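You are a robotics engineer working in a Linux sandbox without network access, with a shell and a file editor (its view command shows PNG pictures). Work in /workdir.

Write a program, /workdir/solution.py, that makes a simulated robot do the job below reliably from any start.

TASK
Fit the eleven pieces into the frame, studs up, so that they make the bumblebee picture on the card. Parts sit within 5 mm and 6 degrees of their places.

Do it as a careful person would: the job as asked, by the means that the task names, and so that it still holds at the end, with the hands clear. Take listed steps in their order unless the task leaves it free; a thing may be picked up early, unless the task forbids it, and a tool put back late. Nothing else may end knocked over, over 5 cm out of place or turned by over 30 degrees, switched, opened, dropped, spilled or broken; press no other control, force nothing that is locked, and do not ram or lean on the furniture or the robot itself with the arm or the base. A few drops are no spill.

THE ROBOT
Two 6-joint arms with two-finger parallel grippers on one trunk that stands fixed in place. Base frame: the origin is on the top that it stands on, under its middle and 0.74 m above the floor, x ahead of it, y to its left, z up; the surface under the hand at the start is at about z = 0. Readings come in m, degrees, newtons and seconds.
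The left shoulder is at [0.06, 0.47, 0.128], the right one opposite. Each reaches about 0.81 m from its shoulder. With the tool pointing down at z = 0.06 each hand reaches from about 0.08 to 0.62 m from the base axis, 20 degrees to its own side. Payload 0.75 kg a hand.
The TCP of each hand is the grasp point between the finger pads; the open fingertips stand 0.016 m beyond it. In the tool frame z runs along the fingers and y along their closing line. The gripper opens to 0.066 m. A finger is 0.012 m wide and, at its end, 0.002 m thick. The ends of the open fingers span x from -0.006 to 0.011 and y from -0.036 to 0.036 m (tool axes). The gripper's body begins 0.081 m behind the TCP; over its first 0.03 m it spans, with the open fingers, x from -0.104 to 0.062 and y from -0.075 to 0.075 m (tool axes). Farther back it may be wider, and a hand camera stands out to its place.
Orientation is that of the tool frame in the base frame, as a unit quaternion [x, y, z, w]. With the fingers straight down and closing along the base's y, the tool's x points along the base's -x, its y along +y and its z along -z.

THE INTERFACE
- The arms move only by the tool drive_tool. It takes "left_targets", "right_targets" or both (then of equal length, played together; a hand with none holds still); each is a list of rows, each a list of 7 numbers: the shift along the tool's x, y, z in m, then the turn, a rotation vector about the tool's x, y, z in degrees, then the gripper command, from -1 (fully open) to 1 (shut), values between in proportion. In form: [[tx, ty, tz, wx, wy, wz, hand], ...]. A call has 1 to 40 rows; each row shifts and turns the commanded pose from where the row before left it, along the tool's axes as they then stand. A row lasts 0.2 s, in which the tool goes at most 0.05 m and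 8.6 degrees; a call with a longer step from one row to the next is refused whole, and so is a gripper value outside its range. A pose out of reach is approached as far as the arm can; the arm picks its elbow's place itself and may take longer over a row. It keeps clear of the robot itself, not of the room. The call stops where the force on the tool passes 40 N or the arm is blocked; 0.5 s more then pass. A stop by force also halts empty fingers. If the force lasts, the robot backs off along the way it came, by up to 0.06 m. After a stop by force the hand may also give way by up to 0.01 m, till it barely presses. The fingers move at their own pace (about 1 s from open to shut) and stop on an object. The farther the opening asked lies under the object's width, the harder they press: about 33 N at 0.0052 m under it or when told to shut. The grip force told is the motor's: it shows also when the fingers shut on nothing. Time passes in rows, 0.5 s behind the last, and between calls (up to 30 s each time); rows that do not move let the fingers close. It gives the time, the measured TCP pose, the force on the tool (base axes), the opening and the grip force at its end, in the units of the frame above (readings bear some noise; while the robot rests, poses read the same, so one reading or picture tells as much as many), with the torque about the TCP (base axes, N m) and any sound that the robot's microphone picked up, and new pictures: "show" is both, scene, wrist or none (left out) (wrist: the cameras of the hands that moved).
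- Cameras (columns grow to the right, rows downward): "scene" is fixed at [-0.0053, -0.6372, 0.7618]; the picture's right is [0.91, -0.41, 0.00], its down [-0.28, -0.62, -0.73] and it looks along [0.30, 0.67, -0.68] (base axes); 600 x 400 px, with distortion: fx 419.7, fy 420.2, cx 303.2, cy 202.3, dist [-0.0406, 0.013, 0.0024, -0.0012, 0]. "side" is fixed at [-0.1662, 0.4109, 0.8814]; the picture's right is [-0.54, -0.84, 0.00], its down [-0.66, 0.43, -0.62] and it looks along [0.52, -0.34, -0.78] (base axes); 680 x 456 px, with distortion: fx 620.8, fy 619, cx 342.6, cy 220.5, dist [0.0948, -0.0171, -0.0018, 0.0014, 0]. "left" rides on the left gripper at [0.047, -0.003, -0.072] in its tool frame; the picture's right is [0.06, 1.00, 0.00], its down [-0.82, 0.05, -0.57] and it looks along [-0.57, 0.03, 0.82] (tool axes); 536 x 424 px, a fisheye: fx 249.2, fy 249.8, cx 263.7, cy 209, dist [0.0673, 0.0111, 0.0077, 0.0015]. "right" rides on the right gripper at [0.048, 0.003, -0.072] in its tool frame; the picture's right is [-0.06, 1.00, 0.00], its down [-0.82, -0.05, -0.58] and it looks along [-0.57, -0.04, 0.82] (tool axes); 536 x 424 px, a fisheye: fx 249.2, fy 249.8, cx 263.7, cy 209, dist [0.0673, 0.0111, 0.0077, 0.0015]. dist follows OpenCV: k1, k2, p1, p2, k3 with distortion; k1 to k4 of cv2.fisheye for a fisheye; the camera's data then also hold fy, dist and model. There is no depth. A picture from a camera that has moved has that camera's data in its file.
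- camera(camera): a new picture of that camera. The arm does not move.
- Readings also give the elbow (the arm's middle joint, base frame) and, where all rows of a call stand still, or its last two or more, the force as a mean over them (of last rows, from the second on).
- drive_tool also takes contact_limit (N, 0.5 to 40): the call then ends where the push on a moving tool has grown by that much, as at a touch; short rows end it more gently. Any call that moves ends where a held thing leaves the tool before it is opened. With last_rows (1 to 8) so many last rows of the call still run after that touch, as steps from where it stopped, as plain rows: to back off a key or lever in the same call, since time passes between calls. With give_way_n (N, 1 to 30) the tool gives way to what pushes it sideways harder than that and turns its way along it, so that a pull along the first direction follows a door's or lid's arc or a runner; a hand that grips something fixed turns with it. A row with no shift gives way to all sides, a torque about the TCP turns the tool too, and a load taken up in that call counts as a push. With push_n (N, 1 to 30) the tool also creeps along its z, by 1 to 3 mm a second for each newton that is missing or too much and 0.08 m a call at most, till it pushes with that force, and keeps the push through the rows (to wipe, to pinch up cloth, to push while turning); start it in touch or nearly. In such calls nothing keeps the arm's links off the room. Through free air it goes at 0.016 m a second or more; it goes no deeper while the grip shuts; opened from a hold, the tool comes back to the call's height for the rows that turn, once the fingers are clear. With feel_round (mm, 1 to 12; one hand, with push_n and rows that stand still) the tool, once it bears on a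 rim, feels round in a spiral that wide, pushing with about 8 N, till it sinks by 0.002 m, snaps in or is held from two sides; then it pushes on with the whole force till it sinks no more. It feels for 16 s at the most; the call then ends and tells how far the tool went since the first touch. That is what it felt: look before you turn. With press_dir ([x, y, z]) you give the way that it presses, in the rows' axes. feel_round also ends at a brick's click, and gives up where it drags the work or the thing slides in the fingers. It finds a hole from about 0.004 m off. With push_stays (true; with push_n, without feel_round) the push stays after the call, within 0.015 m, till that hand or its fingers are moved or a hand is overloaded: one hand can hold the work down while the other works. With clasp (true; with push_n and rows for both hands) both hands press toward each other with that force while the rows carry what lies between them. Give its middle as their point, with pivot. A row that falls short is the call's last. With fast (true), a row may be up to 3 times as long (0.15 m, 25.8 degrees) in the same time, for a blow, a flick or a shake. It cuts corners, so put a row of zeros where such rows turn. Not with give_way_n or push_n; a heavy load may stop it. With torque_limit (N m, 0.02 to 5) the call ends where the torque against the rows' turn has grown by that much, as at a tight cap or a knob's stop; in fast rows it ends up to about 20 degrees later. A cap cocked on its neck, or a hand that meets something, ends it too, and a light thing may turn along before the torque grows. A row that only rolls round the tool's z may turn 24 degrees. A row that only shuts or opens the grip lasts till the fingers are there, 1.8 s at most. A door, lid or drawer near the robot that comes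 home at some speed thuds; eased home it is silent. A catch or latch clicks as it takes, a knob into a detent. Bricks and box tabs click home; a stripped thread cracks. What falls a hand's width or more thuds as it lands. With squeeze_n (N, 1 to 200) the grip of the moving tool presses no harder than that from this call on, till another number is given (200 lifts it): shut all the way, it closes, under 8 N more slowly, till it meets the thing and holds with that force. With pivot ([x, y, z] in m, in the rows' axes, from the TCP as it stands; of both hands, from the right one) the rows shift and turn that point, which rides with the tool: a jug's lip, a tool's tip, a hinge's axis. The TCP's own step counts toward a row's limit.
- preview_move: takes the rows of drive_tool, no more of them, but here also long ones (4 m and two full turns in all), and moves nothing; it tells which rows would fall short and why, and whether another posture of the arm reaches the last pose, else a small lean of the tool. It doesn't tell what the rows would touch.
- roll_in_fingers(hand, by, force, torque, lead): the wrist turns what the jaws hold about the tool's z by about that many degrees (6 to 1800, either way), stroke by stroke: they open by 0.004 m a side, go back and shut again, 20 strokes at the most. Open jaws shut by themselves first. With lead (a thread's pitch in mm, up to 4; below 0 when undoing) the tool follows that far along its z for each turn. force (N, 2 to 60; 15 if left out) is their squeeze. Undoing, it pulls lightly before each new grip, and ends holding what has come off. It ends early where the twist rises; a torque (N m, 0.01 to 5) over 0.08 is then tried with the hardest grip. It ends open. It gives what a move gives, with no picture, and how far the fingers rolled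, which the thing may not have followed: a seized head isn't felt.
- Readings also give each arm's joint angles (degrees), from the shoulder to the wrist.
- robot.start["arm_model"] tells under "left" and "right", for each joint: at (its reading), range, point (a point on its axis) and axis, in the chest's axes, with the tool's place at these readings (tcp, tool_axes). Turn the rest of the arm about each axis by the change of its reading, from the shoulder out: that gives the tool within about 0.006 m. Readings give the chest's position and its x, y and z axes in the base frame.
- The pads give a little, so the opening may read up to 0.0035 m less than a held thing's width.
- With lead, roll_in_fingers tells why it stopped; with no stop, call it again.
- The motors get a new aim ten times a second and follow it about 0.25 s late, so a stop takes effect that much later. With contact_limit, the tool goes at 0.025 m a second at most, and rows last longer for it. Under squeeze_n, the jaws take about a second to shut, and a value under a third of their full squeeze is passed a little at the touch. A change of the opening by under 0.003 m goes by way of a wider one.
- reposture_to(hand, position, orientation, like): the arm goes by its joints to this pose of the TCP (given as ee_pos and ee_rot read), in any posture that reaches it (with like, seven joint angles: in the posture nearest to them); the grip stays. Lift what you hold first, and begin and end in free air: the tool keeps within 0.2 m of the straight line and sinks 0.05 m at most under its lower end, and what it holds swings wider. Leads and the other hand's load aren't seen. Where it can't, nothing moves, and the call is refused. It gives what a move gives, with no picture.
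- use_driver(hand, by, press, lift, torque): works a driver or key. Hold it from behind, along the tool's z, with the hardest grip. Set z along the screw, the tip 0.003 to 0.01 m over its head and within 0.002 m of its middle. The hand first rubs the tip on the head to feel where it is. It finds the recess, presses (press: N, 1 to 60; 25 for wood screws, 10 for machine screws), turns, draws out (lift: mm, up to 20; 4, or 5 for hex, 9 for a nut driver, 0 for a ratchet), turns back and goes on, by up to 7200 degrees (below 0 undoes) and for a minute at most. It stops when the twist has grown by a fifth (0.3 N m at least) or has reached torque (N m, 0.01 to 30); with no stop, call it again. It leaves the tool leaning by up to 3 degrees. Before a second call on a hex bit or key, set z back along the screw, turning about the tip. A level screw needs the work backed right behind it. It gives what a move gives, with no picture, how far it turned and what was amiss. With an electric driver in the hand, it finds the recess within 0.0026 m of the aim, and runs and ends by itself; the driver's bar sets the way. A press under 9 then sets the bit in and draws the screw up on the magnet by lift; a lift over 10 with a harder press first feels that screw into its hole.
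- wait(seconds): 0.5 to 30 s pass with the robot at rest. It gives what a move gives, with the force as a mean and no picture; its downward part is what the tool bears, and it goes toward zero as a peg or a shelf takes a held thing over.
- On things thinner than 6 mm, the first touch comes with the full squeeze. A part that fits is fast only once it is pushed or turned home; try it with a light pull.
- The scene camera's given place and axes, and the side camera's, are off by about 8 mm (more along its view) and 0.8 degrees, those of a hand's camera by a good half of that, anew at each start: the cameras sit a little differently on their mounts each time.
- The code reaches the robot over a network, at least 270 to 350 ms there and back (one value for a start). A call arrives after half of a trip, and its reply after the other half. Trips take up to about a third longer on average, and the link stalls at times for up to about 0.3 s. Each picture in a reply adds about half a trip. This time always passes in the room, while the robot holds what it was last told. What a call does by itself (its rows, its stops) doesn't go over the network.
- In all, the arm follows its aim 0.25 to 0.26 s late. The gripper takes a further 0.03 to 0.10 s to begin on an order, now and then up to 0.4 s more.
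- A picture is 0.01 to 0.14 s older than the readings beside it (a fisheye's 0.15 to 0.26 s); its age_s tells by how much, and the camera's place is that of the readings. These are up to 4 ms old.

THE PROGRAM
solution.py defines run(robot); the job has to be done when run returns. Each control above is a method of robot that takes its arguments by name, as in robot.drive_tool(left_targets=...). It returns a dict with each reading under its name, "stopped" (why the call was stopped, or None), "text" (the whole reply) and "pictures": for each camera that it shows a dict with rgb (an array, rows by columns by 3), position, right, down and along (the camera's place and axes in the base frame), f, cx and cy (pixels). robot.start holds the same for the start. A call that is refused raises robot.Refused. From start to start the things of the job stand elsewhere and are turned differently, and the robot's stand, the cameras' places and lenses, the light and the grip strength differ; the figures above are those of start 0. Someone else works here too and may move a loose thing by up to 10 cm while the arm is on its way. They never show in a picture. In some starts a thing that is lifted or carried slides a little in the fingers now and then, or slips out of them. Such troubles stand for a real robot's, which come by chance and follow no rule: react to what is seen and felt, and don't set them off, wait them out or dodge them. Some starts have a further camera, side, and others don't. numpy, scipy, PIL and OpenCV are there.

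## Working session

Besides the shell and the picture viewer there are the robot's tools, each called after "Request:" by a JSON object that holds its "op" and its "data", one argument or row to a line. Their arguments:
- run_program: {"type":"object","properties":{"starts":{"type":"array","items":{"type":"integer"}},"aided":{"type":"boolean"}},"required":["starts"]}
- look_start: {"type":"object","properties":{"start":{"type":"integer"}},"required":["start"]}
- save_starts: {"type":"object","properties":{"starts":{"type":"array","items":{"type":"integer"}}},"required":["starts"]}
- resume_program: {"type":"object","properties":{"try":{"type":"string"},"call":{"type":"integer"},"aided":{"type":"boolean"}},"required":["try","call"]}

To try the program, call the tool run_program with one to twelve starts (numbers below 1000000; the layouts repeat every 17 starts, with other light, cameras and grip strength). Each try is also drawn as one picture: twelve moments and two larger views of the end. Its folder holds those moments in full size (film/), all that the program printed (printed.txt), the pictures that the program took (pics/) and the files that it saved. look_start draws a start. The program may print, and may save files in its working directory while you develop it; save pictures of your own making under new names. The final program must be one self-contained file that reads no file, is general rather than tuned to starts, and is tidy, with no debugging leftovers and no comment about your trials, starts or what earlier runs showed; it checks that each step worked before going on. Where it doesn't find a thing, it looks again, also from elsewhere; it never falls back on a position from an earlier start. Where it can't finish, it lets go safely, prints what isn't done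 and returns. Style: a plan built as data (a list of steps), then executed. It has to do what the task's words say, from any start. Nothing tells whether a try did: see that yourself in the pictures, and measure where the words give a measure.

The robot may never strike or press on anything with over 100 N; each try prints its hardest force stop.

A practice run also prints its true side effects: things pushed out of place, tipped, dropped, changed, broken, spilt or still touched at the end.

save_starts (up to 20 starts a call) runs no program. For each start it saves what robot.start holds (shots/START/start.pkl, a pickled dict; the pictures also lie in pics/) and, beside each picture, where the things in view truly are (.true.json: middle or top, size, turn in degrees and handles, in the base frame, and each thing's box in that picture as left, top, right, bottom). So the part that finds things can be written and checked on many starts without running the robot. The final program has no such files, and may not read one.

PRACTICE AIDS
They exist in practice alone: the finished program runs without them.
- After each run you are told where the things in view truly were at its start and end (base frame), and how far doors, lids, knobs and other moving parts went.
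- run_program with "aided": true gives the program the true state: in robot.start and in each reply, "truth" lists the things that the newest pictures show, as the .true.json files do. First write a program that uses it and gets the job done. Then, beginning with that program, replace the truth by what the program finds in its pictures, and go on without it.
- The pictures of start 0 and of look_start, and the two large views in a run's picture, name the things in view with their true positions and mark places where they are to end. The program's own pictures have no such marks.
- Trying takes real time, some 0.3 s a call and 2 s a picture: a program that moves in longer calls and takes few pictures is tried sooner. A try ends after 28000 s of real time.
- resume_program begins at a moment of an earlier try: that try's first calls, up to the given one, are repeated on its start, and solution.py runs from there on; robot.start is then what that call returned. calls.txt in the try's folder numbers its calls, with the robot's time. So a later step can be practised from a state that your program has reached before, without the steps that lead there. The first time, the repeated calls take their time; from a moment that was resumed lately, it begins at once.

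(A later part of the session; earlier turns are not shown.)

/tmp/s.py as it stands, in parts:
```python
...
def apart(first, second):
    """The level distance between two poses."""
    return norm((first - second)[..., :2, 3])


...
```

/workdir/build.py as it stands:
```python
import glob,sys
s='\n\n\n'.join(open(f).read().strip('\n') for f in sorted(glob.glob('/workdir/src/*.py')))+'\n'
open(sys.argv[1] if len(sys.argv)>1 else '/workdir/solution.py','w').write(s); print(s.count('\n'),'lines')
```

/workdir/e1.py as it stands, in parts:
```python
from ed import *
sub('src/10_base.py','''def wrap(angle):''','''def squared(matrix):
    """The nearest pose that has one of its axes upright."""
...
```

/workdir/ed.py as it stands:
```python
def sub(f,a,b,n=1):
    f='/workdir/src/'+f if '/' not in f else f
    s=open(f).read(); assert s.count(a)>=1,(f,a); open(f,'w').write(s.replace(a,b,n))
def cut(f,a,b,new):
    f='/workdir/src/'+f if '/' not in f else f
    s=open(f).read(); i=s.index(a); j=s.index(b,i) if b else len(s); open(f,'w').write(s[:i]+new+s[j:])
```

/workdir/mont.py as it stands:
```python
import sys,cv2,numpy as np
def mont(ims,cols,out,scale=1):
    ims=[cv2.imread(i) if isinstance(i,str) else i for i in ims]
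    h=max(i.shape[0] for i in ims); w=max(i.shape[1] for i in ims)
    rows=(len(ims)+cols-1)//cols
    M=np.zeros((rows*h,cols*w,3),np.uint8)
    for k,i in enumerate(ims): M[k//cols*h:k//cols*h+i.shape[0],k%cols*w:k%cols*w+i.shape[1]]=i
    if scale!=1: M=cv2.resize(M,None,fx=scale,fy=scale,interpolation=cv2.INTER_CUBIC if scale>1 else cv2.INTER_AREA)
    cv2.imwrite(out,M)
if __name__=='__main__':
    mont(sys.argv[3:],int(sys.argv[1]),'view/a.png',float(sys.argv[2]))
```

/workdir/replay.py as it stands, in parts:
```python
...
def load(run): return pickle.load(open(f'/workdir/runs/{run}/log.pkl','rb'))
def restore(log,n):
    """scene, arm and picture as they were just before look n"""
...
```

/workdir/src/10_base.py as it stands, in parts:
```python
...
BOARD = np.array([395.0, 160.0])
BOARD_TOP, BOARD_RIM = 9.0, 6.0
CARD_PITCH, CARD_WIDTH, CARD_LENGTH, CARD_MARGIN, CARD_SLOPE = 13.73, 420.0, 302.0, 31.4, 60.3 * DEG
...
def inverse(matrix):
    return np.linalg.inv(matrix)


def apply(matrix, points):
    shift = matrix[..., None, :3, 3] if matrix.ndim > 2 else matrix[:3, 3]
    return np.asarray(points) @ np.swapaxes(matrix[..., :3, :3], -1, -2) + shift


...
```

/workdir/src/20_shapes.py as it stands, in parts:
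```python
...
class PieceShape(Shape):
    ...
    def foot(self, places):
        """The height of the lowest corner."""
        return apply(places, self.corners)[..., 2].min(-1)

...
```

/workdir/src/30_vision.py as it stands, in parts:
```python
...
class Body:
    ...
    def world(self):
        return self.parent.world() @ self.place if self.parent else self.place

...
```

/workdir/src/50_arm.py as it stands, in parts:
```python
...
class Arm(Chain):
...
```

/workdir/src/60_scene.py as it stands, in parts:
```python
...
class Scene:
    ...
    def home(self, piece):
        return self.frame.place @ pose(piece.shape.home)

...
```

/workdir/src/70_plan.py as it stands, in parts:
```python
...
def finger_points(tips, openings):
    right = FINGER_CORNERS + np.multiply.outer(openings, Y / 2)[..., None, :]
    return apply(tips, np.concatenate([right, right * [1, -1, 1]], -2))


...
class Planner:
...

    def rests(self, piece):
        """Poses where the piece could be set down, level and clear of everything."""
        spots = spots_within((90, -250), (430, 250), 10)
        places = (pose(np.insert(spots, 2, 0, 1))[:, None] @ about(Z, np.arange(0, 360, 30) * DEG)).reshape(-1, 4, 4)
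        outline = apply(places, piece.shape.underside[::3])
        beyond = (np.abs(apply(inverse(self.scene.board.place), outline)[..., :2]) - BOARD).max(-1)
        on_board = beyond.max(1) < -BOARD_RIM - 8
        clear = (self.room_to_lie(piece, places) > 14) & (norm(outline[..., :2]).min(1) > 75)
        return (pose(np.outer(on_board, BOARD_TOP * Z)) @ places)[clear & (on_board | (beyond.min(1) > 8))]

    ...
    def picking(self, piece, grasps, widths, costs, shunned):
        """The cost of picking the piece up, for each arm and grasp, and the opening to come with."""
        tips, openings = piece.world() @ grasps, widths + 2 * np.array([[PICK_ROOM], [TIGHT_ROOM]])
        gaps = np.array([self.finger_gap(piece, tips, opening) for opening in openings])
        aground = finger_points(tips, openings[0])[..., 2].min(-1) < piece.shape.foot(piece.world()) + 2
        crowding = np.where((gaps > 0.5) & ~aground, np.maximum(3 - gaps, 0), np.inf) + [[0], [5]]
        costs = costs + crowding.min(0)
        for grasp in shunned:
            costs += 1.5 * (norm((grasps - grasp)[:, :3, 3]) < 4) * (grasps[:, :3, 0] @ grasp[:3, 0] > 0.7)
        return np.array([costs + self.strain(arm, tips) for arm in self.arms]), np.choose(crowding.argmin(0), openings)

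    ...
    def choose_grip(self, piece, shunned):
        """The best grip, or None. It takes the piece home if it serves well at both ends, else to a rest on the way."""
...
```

```bash
cd /workdir && cat tracer.py && cat replay.py && cat dev.py && cat final.py && ls runs | tail -30
```

```text
"""development wrapper: runs src with logging and optional staged drops"""
from dev import *
import dev, traceback, os
CAP=1900; REAL=3600; T0=time.time(); LOG=[]; TR={}; STATE={'t':0}; FAULTS={}
def K(b): return LET.get(b.name[:-6],'F')
def say(*a): print('%6.1f'%STATE['t'],*a,file=STATE['out'],flush=True)
_call=Arm.call
def call(a,control,**k):
    r=_call(a,control,**k); STATE['t']=r.get('time',STATE['t']); STATE['reply']=r
    if r.get('sound'): say('    sound',r['sound'])
    if STATE['t']>CAP or time.time()-T0>REAL: say('CAP'); raise KeyboardInterrupt
    return r
Arm.call=call
_photo=Arm.photograph
def photograph(a):
    p=_photo(a); r=STATE['reply']; STATE['picture']=p; p.counts={}
    p.truth=truth_places(r.get('truth') or []); TR.update(p.truth); STATE['n']=STATE.get('n',0)+1
    S=STATE['job'].scene
    LOG.append(dict(tag='pic',n=STATE['n'],side=a.side,pic=p.data,read=p.read,width=a.width,truth=p.truth,raw=r.get('truth'),error=a.error,cov=a.covariance,last=a.last_seen,mount=a.camera.place,card=S.card.place,board=S.board.place,unsure=[K(b) for b in S.unsure],
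        bodies={K(b):(b.place,b.doubt,'hand' if b.parent is a.hand else 'F' if b.parent is S.frame else None) for b in S.bodies}))
    return p
Arm.photograph=photograph
_fit=dev.fit
def fit_(picture,camera,bodies,*a):
    c=_fit(picture,camera,bodies,*a)
    if camera.parent: picture.counts=dict(zip(bodies,c))
    return c
dev.fit=fit_
_obs=Scene.observe
def observe(S,a,wanted=()):
    t=time.time(); e0=a.tip(); LOG_n=len(LOG); seen=_obs(S,a,wanted); p=STATE['picture']; LOG[LOG_n]['wanted']=[K(b) for b in wanted]
    txt=' '.join('%s%s%d/%d'%(K(b),'' if b in seen else '!',c[1],c[0]) for b,c in p.counts.items() if c[0]>0)
    extra=''
    for b in wanted:
        if b is not S.frame and b in seen and S.frame.place is not None:
            off=between(S.home(b),b.world()); off[3:]/=DEG
            if norm(off[:2])<40:
                extra+=' off %s'%off.round(1)
                if K(b) in p.truth and 'F' in TR: o=between(TR['F']@pose(b.shape.home),p.truth[K(b)]); extra+=' true %s'%np.r_[o[:3],o[5]/DEG].round(1)
            if b.parent is a.hand and 'grasp' in STATE: o=between(STATE['grasp'],inverse(b.place)); o[3:]/=DEG; extra+=' held %s'%o.round(1)
        tr=[r for r in STATE['reply'].get('truth') or [] if r['name'].startswith(b.name[:-6]+' mos')]
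        tr=(np.array(tr[0]['centre'])*1e3,tr[0].get('tilt',0)) if tr else None
        if b not in seen: extra+=' MISSING %s'%K(b)+(' true %s tilt %d'%tr if tr else '')+(' glimpse %s'%S.glimpses[b].round(0) if b in S.glimpses else '')
        elif b.parent is not a.hand and b is not S.frame and (slant(b.world())>ASKEW or tr and tr[1]>8):
            extra+=' FALLEN %s at %s slant %.0f'%(K(b),apply(b.world(),b.shape.middle).round(0),slant(b.world())/DEG)+(' true %s tilt %d'%tr if tr else '')
    say('  look#%d'%STATE['n'],a.side[0],txt,'hand moved %s'%(a.tip()-e0)[:3,3].round(1),extra,'%.1fs'%(time.time()-t))
    try:
        os.makedirs('ov',exist_ok=True); cv2.imwrite('ov/%03d.jpg'%STATE['n'],overlay(p,a.camera,[b for b in S.known() if b in p.counts or b in wanted],1.2,text='#%d '%STATE['n']+txt))
    except Exception as e: say('overlay',e)
    return seen
Scene.observe=observe
_shift=Arm.shift_joints
def shift(a,change,**k):
    b,c0=a.read,a.command; d=_shift(a,change,**k); STATE['shifts']=STATE.get('shifts',0)+1
    LOG.append(dict(tag='shift',side=a.side,before=b,c0=c0,change=change,after=a.read,c1=a.command,force=STATE['reply'][a.side+'_contact_force'],width=a.width)); return d
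Arm.shift_joints=shift
_reach=Arm.reach
def reach(a,goal,tol,rider=np.eye(4),tries=4):
    n=STATE.get('shifts',0); _reach(a,goal,tol,rider,tries); o=between(pose(goal[:3,3]),a.tip()@rider@inverse(goal)@pose(goal[:3,3])); o[3:]/=DEG
    say('    reach z%.0f: %d steps, miss %s'%(goal[2,3],STATE.get('shifts',0)-n,o.round(1)))
Arm.reach=reach
_choose=Planner.choose_grip
def choose(P,piece,shunned):
    G=_choose(P,piece,shunned)
    if G is None: say('NOGRIP',K(piece),show(piece.world()).round(0)); return G
    g=STATE['grasp']=G.grasp; STATE['piece']=piece; tip=(piece.world()@g)[None]
    say('PLAN',K(piece),G.arm.side,'w%d'%G.width,'at',g[:2,3],'tilt %.0f lean %.0f'%(np.arcsin(g[2,0])/DEG,np.arcsin(g[2,1])/DEG),'cost %.1f'%P.strain(G.arm,tip)[0],'open %d card %.0f from'%(G.opening,P.clearance(tip)[0]),show(piece.world()).round(0),'home' if G.rest is None else show(G.rest))
    return G
Planner.choose_grip=choose
_cr=Planner.choose_righting
def cr(P,piece,shunned):
    t=time.time(); G=_cr(P,piece,shunned)
    if G is None: say('NORIGHTING',K(piece),show(piece.world()).round(0)); return G
    STATE['grasp']=G.grasp; STATE['piece']=piece; tip=piece.world()@G.grasp; end=G.rest@G.grasp
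    say('RIGHT',K(piece),G.arm.side,'w%.0f open %.0f at %s hand slant %.0f lean %.0f z %.0f from %s | rest %s hand slant %.0f lean %.0f z %.0f'%(G.width,G.opening,G.grasp[:3,3].round(0),180-slant(tip)/DEG,np.arcsin(tip[2,1])/DEG,tip[2,3],show(piece.world()).round(0),show(G.rest).round(0),180-slant(end)/DEG,np.arcsin(end[2,1])/DEG,end[2,3]),'%.1fs'%(time.time()-t))
    return G
Planner.choose_righting=cr
_cn=Planner.choose_nudge
def cn(P,piece):
    arm,start,stroke=_cn(P,piece); say('NUDGE',K(piece),arm.side,'start in piece',(inverse(piece.world())@start)[:3,3].round(1),'slant %.0f'%show(start)[4],'stroke',stroke.round(1)); return arm,start,stroke
Planner.choose_nudge=cn
_entry=Planner.entry
def entry(P,piece,home):
    e,room=_entry(P,piece,home); say('    entry',between(home,e)[:2].round(1),'room %.1f'%room); return e,room
Planner.entry=entry
_grip=Arm.grip
def grip(a,o): _grip(a,o); say('    grip %.0f -> %.1f'%(o,a.width),STATE['reply'].get(a.side+'_gripper_force'))
Arm.grip=grip
def tinit(s,m): Exception.__init__(s,m); say('TROUBLE',m)
Trouble.__init__=tinit
_J=Job.__init__
def jinit(j,robot): _J(j,robot); STATE['job']=j
Job.__init__=jinit
_insp=Job.inspect
def inspect(j): say('INSPECT'); _insp(j)
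# ---- staged drops: FAULTS[letter] = ('route', share) | ('at', dx, dy, z, yaw)
def let_fall(a,commands=None):
    a.opening=min(a.width+5,WIDEST); a.drive(commands if commands is not None else [a.command]*3); a.opening=0.001; a.drive([a.command]); a.opening=0
    raise Trouble('staged drop')
_follow=Arm.follow
def follow(a,tips):
    p=STATE.get('piece'); f=p and p.parent is a.hand and len(tips)>3 and FAULTS.get(K(p))
    if f and f[0]=='route':
        del FAULTS[K(p)]; C=[g-a.friction.lag(g,0) for g in a.solve(tips)-a.error]; n=max(1,min(len(C)-2,int(f[1]*len(C))))
        a.drive(C[:n]); let_fall(a,C[n:n+3])
    _follow(a,tips)
Arm.follow=follow
_steer=Job.steer
def steer(j,p,g,goal,tol):
    f=FAULTS.get(K(p)); a=g.arm
    if f and f[0]=='at':
        del FAULTS[K(p)]; _steer(j,p,g,pose(p.shape.home)@flat(f[1],f[2],max(f[3],HOVER),f[4]*DEG),ROUGH)
        if f[3]<HOVER: a.reach(j.scene.home(p)@flat(f[1],f[2],f[3],f[4]*DEG),ROUGH,p.place,2)
        let_fall(a)
    _steer(j,p,g,goal,tol)
_insert=Job.insert
def insert(j,p,g):
    f=FAULTS.get(K(p)); a=g.arm
    if f and f[0]=='shove':
        del FAULTS[K(p)]; j.scene.frame.place=pose((f[1],f[2],0))@j.scene.frame.place; say('SHOVE',f)
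    if f and f[0]=='tumble':
        # ('tumble', share of the way home, tilt, spin, height)
        del FAULTS[K(p)]; goal=j.scene.home(p)@g.grasp; spot=(a.tip()*(1-f[1])+goal*f[1])[:3,3]
        bearing=a.to_polar(pose(spot))[0]
        for tilt in range(f[2],0,-10):
            tip=flat(spot[0],spot[1],f[4],bearing)@about(Y,-tilt*DEG)@DOWN@about(Z,f[3]*DEG)
            if j.planner.can_look(a,tip): j.travel(a,tip,0); say('TUMBLE',K(p),tilt,show(p.world()).round(0)); let_fall(a)
    _insert(j,p,g)
Job.insert=insert
Job.steer=steer
def main(robot,plan=None,faults=None):
    STATE['out']=open('trace.txt','w'); LOG.append(dict(tag='start',start=robot.start))
    if plan is not None: PLAN[:]=plan
    PLAN[:]=[(inspect,) if s[0] is _insp else s for s in PLAN]
    if faults: FAULTS.update(faults(int(os.getcwd().split('start')[-1]))); say('FAULTS',FAULTS)
    try: dev.run(robot)
    except BaseException: traceback.print_exc(file=sys.stdout)
    finally:
        pickle.dump(LOG,open('log.pkl','wb')); j=STATE['job']; S=j.scene
        print('t=%.0f'%STATE['t'],'pics',STATE.get('n'))
        say('END',*['%s%s'%(k,np.r_[between(pose(p.shape.home),p.place)[:3],heading(p.place)/DEG].round(1)) for k,p in S.pieces.items() if p.parent is S.frame])
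from dev import *
import os
def KK(b): return LET.get(b.name[:-6],'F')
def load(run): return pickle.load(open(f'/workdir/runs/{run}/log.pkl','rb'))
def restore(log,n):
    """scene, arm and picture as they were just before look n"""
    e=[e for e in log if e['tag']=='pic' and e['n']==n][0]
    class R: start=log[0]['start']
    a=Arm(R,e['side']); a.read=e['read']; a.error=e['error']; a.covariance=e['cov']; a.last_seen=e['last']; a.camera.place=e['mount']; a.width=e['width']; a.hand.place=a.tip()
    S=Scene(); S.card.place=e['card']; S.board.place=e['board']
    for b in S.bodies:
        b.place,b.doubt,par=e['bodies'][KK(b)]; b.parent={'hand':a.hand,'F':S.frame,None:None}[par]
    S.unsure={b for b in S.bodies if KK(b) in e.get('unsure','')}
    def photo():
        p=S.picture=Picture(e['pic'],e['read'],e['width']); p.truth=e['truth']; return p
    a.photograph=photo
    return S,a,e
def relook(log,n,wanted=None):
    S,a,e=restore(log,n); W=[b for b in S.bodies if KK(b) in (wanted or e.get('wanted',[]))]
    seen=S.observe(a,W); return S,a,S.picture,seen
if __name__=='__main__':
    log=load(sys.argv[1]); ims=[]
    for n in map(int,sys.argv[3:]):
        S,a,p,seen=relook(log,n); ims.append(overlay(p,a.camera,S.known(),float(sys.argv[2]),text=str(n)+' '+''.join(map(KK,seen))))
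    mont(ims,min(len(ims),max(1,int(3/float(sys.argv[2])))),'view/a.png')
import glob, glob as _g, pickle, sys, time
for _f in sorted(_g.glob(__import__('os').environ.get('SRC','/workdir/src')+'/*.py')): exec(compile(open(_f).read(),_f,'exec'))
from mont import mont
np.set_printoptions(precision=2,suppress=True,linewidth=200)
def overlay(pic,camera,bodies,scale=1.5,crop=None,text=None):
    I=cv2.resize(pic.data['rgb'][...,::-1],None,fx=scale,fy=scale,interpolation=cv2.INTER_CUBIC).copy()
    e=find_edges(pic,camera,bodies,0) if bodies else None
    if e is not None:
        M=[inverse(camera.world())@b.world() for b in bodies]
        P=np.array([apply(M[o],l) for o,l in zip(e['owner'],e['local'])]); u=pic.project(P)
        d=np.abs(((e['pixels']-u)*e['normals']).sum(1))
        for p,w,dd in zip(u,e['weights'],d): cv2.circle(I,tuple(np.rint(((p+.5)*scale-.5)*8).astype(int)),8,(0,255,0) if w>0 and dd<1 else (255,0,255),-1,cv2.LINE_AA,3)
    if crop: I=I[int(crop[1]*scale):int(crop[3]*scale),int(crop[0]*scale):int(crop[2]*scale)].copy()
    if text: cv2.putText(I,text,(5,I.shape[0]-8),0,.55,(0,255,255),1,cv2.LINE_AA)
    return I
LET={v:k for k,v in NAMES.items()}
SHAPES={k:PieceShape(k) for k in NAMES}; SHAPES['F']=FrameShape(); SHAPES['board']=BoardShape(); SHAPES['card']=CardShape()
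def truth_places(truth):
    out={}
    for t in truth:
        n=t['name'].replace(' mosaic piece','')
        k=LET.get(n) or {'mosaic frame':'F','grey project board':'board','picture card':'card'}.get(n)
        if k:
            c=np.array(t['centre'])*1e3
            out[k]=flat(c[0],c[1],t['foot_top_z'][0]*1e3 if k not in('board','card') else 0,t['yaw']*DEG)
            if k=='card': out[k]=out[k]@pose((0,-98,0))
    return out
def show(T): return np.r_[T[:3,3],heading(T)/DEG,slant(T)/DEG]
"""true end state of aided runs: worst shift, turn, tilt"""
from dev import *
import glob
for f in sorted(glob.glob('runs/%s*/log.pkl'%sys.argv[1])):
    T={}; tilt={}
    for e in pickle.load(open(f,'rb')):
        if e['tag']=='pic' and e.get('raw'):
            T.update(e['truth'])
            for r in e['raw']: tilt[r['name']]=r.get('tilt',0) if 'mosaic' in r['name'] else 0
    O=np.array([between(T['F']@pose(SHAPES[k].home),T[k]) for k in NAMES])
    print(f[5:-8],'shift %.1f z %.1f..%.1f turn %.1f tilt %d'%(norm(O[:,:2]).max(),O[:,2].min(),O[:,2].max(),np.abs(O[:,5]).max()/DEG,max(tilt.values())))
023_start225
023_start226
023_start227
023_start228
023_start229
023_start230
023_start231
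023_start232
023_start233
023_start234
023_start235
024_start234
024_start236
024_start237
024_start238
024_start239
024_start240
024_start241
025_start300
025_start301
025_start302
025_start303
025_start304
025_start305
025_start306
025_start307
025_start308
025_start309
025_start310
025_start311
```

```bash
cd /workdir && export OMP_NUM_THREADS=1 OPENBLAS_NUM_THREADS=1 && rm -rf old/src_025 && cp -r src old/src_025 && cat t18.py && python - <<'E'
from ed import sub
sub('src/10_base.py','BOARD_TOP, BOARD_RIM = 9.0, 6.0','BOARD_TOP, BOARD_RIM, BOARD_RIM_TOP = 9.0, 6.0, 13.0')
sub('src/70_plan.py','''    def rests(self, piece):''','''    def beyond_board(self, points):
        return (np.abs(apply(inverse(self.scene.board.place), points)[..., :2]) - BOARD).max(-1)

    def rim_cost(self, fingers):
        """Grows as fingers come down near the board's raised rim, whose place is known only roughly."""
        gaps = np.abs(self.beyond_board(fingers) + BOARD_RIM / 2)
        return np.where(fingers[..., 2] < BOARD_RIM_TOP + 2, np.maximum(16 - gaps, 0) / 2, 0).max(-1)

    def rests(self, piece):''')
sub('src/70_plan.py','''        beyond = (np.abs(apply(inverse(self.scene.board.place), outline)[..., :2]) - BOARD).max(-1)
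''','''        beyond = self.beyond_board(outline)
''')
sub('src/70_plan.py','''        aground = finger_points(tips, openings[0])[..., 2].min(-1) < piece.shape.foot(piece.world()) + 2
''','''        fingers = finger_points(tips, openings[0])
        aground = fingers[..., 2].min(-1) < piece.shape.foot(piece.world()) + 2
''')
sub('src/70_plan.py','''        costs = costs + crowding.min(0)
''','''        costs = costs + crowding.min(0) + self.rim_cost(fingers)
''')
E
diff -r old/src_025 src
```

```text
from dev import *
import json
ORDER='NPOBMTGLSCH'
for s in range(17)[int(sys.argv[1])::2]:
    th=[]
    for f in glob.glob(f'shots/{s}/pics/*.true.json'): th+=json.load(open(f))['things']
    T=truth_places([t for t in th if 'centre' in t and 'yaw' in t])
    for f in glob.glob(f'runs/00[78]_start{s}/log.pkl'):
        T={**truth_places(sum((e['truth'] for e in pickle.load(open(f,'rb')) if e.get('truth')),[])),**T}
    if 'board' not in T: T['board']=flat(T['F'][0,3]-25,T['F'][1,3],0,-90*DEG)
    if 'card' not in T: T['card']=T['board']@pose((0,180,0))
    class R: start=pickle.load(open(f'shots/{s}/start.pkl','rb'))
    A=[Arm(R,x) for x in ('left','right')]; S=Scene(); P=Planner(S,A)
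    S.frame.place=T['F']; S.card.place=T['card']; S.board.place=T.get('board',T['card']@pose((0,-180,0)))
    for k in NAMES: S.pieces[k].place=T.get(k)
    out=[]; t=time.time()
    for k in ORDER:
        p=S.pieces[k]; home=S.frame.place@pose(p.shape.home)
        if p.place is None: out.append(k+'?'); p.place=home; continue
        txt=k
        for n in range(3):
            try: arm,g,w,target=P.choose(p,home)
            except Trouble as e: txt+=' FAIL'; break
            d=DEBUG[-1]
            tilt=np.arcsin(g[2,0])/DEG; lean=np.arcsin(g[2,1])/DEG
            arm.read=arm.solve(within_reach(arm,raised(p.place@g,LOOKOUT))); P.route(arm,within_reach(arm,raised(target@g,LOOKOUT)))
            txt+=' %s%d t%.0f%s c%.1f%s'%(arm.side[0],w,tilt,' l%.0f'%lean if abs(lean)>1 else '',d[0],' SHORT%.0f'%DEBUG[-1] if DEBUG[-1]>0 else '')
            if target is home: txt+=' h%.0f'%P.release_height(p,(home@g)[None],np.array([w]))[0]; break
            txt+=' (direct %.0f) ->%d,%d'%(d[1],*target[:2,3]); p.place=target
        if s==0: e,r=P.entry(p,home); txt+=' entry %s %.1f'%(between(home,e)[:2],r)
        p.place=home; out.append(txt)
    print(s,'%.0fs'%(time.time()-t),' | '.join(out))
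diff -r old/src_025/10_base.py src/10_base.py
61c61
< BOARD_TOP, BOARD_RIM = 9.0, 6.0
---
> BOARD_TOP, BOARD_RIM, BOARD_RIM_TOP = 9.0, 6.0, 13.0
diff -r old/src_025/70_plan.py src/70_plan.py
158a159,166
>     def beyond_board(self, points):
>         return (np.abs(apply(inverse(self.scene.board.place), points)[..., :2]) - BOARD).max(-1)
> 
>     def rim_cost(self, fingers):
>         """Grows as fingers come down near the board's raised rim, whose place is known only roughly."""
>         gaps = np.abs(self.beyond_board(fingers) + BOARD_RIM / 2)
>         return np.where(fingers[..., 2] < BOARD_RIM_TOP + 2, np.maximum(16 - gaps, 0) / 2, 0).max(-1)
> 
164c172
<         beyond = (np.abs(apply(inverse(self.scene.board.place), outline)[..., :2]) - BOARD).max(-1)
---
>         beyond = self.beyond_board(outline)
181c189,190
<         aground = finger_points(tips, openings[0])[..., 2].min(-1) < piece.shape.foot(piece.world()) + 2
---
>         fingers = finger_points(tips, openings[0])
>         aground = fingers[..., 2].min(-1) < piece.shape.foot(piece.world()) + 2
183c192
<         costs = costs + crowding.min(0)
---
>         costs = costs + crowding.min(0) + self.rim_cost(fingers)
```

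```bash
cd /workdir && export OMP_NUM_THREADS=1 OPENBLAS_NUM_THREADS=1 && cat > t45.py <<'E'
"""grips chosen with / without the rim cost, and the true gap of the low finger points to the rim"""
from replay import *
runs=sorted(glob.glob('runs/02[23]_start*'))[:17][int(sys.argv[1])::2]
real=Planner.rim_cost
for r in runs:
    log=pickle.load(open(r+'/log.pkl','rb')); pics=[e for e in log if e['tag']=='pic']
    first={}
    for e in pics:
        for k,v in e['truth'].items(): first.setdefault(k,v)
    e=[e for e in pics if e['board'] is not None][0]
    S,a,_=restore(log,e['n'])
    class R: start=log[0]['start']
    A=[Arm(R,x) for x in ('right','left')]; P=Planner(S,A); out=[]
    for k in 'NPOBMTGLSCH':
        p=S.pieces[k]
        if p.place is None or k not in first or apart(p.place,first[k])>25: p.place=S.home(p); continue
        true=first[k]; outline=apply(true,p.shape.underside)
        b=lambda pts:(np.abs(apply(inverse(first['board']),pts)[...,:2])-BOARD).max(-1)
        if true[2,3]<4 and b(outline).min()<30:
            txt=[]
            for f in (lambda s,x:0,real):
                Planner.rim_cost=f; G=P.choose_grip(p,[])
                if G is None: txt.append('none'); continue
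                F=finger_points(true@G.grasp,G.opening); F=F[F[:,2]<14]
                txt.append('%s%d%s gap %.0f'%(G.arm.side[0],G.width,'' if G.rest is None else '+rest',b(F).min() if len(F) else 99))
            out.append('%s (%.0f off rim, z %.0f): %s -> %s'%(k,b(outline).min(),p.place[2,3],*txt))
        p.place=S.home(p)
    print(r[5:],'layout',int(r.split('start')[1])%17,'|',' | '.join(out),flush=True)
E
(python t45.py 0 > o0.txt 2>&1 &  python t45.py 1 > o1.txt 2>&1; wait); cat o0.txt o1.txt
```

```text
022_start212 layout 8 | N (25 off rim, z 2): l23 gap 54 -> l23 gap 54 | G (2 off rim, z 1): r47 gap 9 -> r47 gap 9 | L (3 off rim, z 0): r23 gap 29 -> r23 gap 29 | S (1 off rim, z 2): r47 gap 4 -> r47 gap 16
022_start214 layout 10 | B (21 off rim, z 2): l47 gap 13 -> l47 gap 13
022_start216 layout 12 | M (0 off rim, z 2): l47 gap -11 -> l47 gap 28 | C (29 off rim, z 0): r47 gap 34 -> r47 gap 34
022_start218 layout 14 | H (22 off rim, z 0): l23 gap 30 -> l23 gap 30
022_start220 layout 16 | N (16 off rim, z 3): l23 gap 3 -> l23+rest gap 53
022_start222 layout 1 | H (29 off rim, z 0): l23 gap 21 -> l23 gap 21
023_start224 layout 3 | O (0 off rim, z 0): r47 gap 5 -> r23 gap 26 | B (5 off rim, z 2): l47 gap 5 -> l23 gap 11
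023_start226 layout 5 | 
023_start228 layout 7 | 
022_start213 layout 9 | 
022_start215 layout 11 | O (30 off rim, z 0): r47 gap 59 -> r47 gap 59 | B (1 off rim, z 2): l47 gap 10 -> l23 gap 40
022_start217 layout 13 | M (18 off rim, z 0): l47+rest gap 29 -> l47+rest gap 29
022_start219 layout 15 | M (3 off rim, z 0): l47 gap -4 -> l47+rest gap 4 | C (12 off rim, z 0): r47 gap 43 -> r47 gap 43
022_start221 layout 0 | O (-0 off rim, z 2): r47 gap 8 -> r47 gap 8
022_start223 layout 2 | N (4 off rim, z 1): l23 gap 29 -> l23 gap 29 | B (9 off rim, z 0): l47 gap -6 -> l23 gap 18 | S (28 off rim, z 0): l47 gap 20 -> l47 gap 20
023_start225 layout 4 | M (12 off rim, z 4): l47 gap 35 -> l47 gap 35 | L (18 off rim, z 0): r23 gap 48 -> r23 gap 48
023_start227 layout 6 | N (17 off rim, z 0): l23 gap 44 -> l23 gap 44
```

```bash
cd /workdir && python build.py && diff old/solution_025.py solution.py; awk 'length>120' solution.py | wc -l; python -c "import ast;ast.parse(open('solution.py').read())" && cp solution.py old/solution_026.py && grep -nE "open\(|pickle|truth|import " solution.py
```

```text
1915 lines
61c61
< BOARD_TOP, BOARD_RIM = 9.0, 6.0
---
> BOARD_TOP, BOARD_RIM, BOARD_RIM_TOP = 9.0, 6.0, 13.0
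1453a1454,1461
>     def beyond_board(self, points):
>         return (np.abs(apply(inverse(self.scene.board.place), points)[..., :2]) - BOARD).max(-1)
> 
>     def rim_cost(self, fingers):
>         """Grows as fingers come down near the board's raised rim, whose place is known only roughly."""
>         gaps = np.abs(self.beyond_board(fingers) + BOARD_RIM / 2)
>         return np.where(fingers[..., 2] < BOARD_RIM_TOP + 2, np.maximum(16 - gaps, 0) / 2, 0).max(-1)
> 
1459c1467
<         beyond = (np.abs(apply(inverse(self.scene.board.place), outline)[..., :2]) - BOARD).max(-1)
---
>         beyond = self.beyond_board(outline)
1476c1484,1485
<         aground = finger_points(tips, openings[0])[..., 2].min(-1) < piece.shape.foot(piece.world()) + 2
---
>         fingers = finger_points(tips, openings[0])
>         aground = fingers[..., 2].min(-1) < piece.shape.foot(piece.world()) + 2
1478c1487
<         costs = costs + crowding.min(0)
---
>         costs = costs + crowding.min(0) + self.rim_cost(fingers)
0
7:import copy
8:import itertools
9:from typing import NamedTuple
11:import cv2
12:import numpy as np
13:from scipy.optimize import least_squares
14:from scipy.spatial.transform import Rotation
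```

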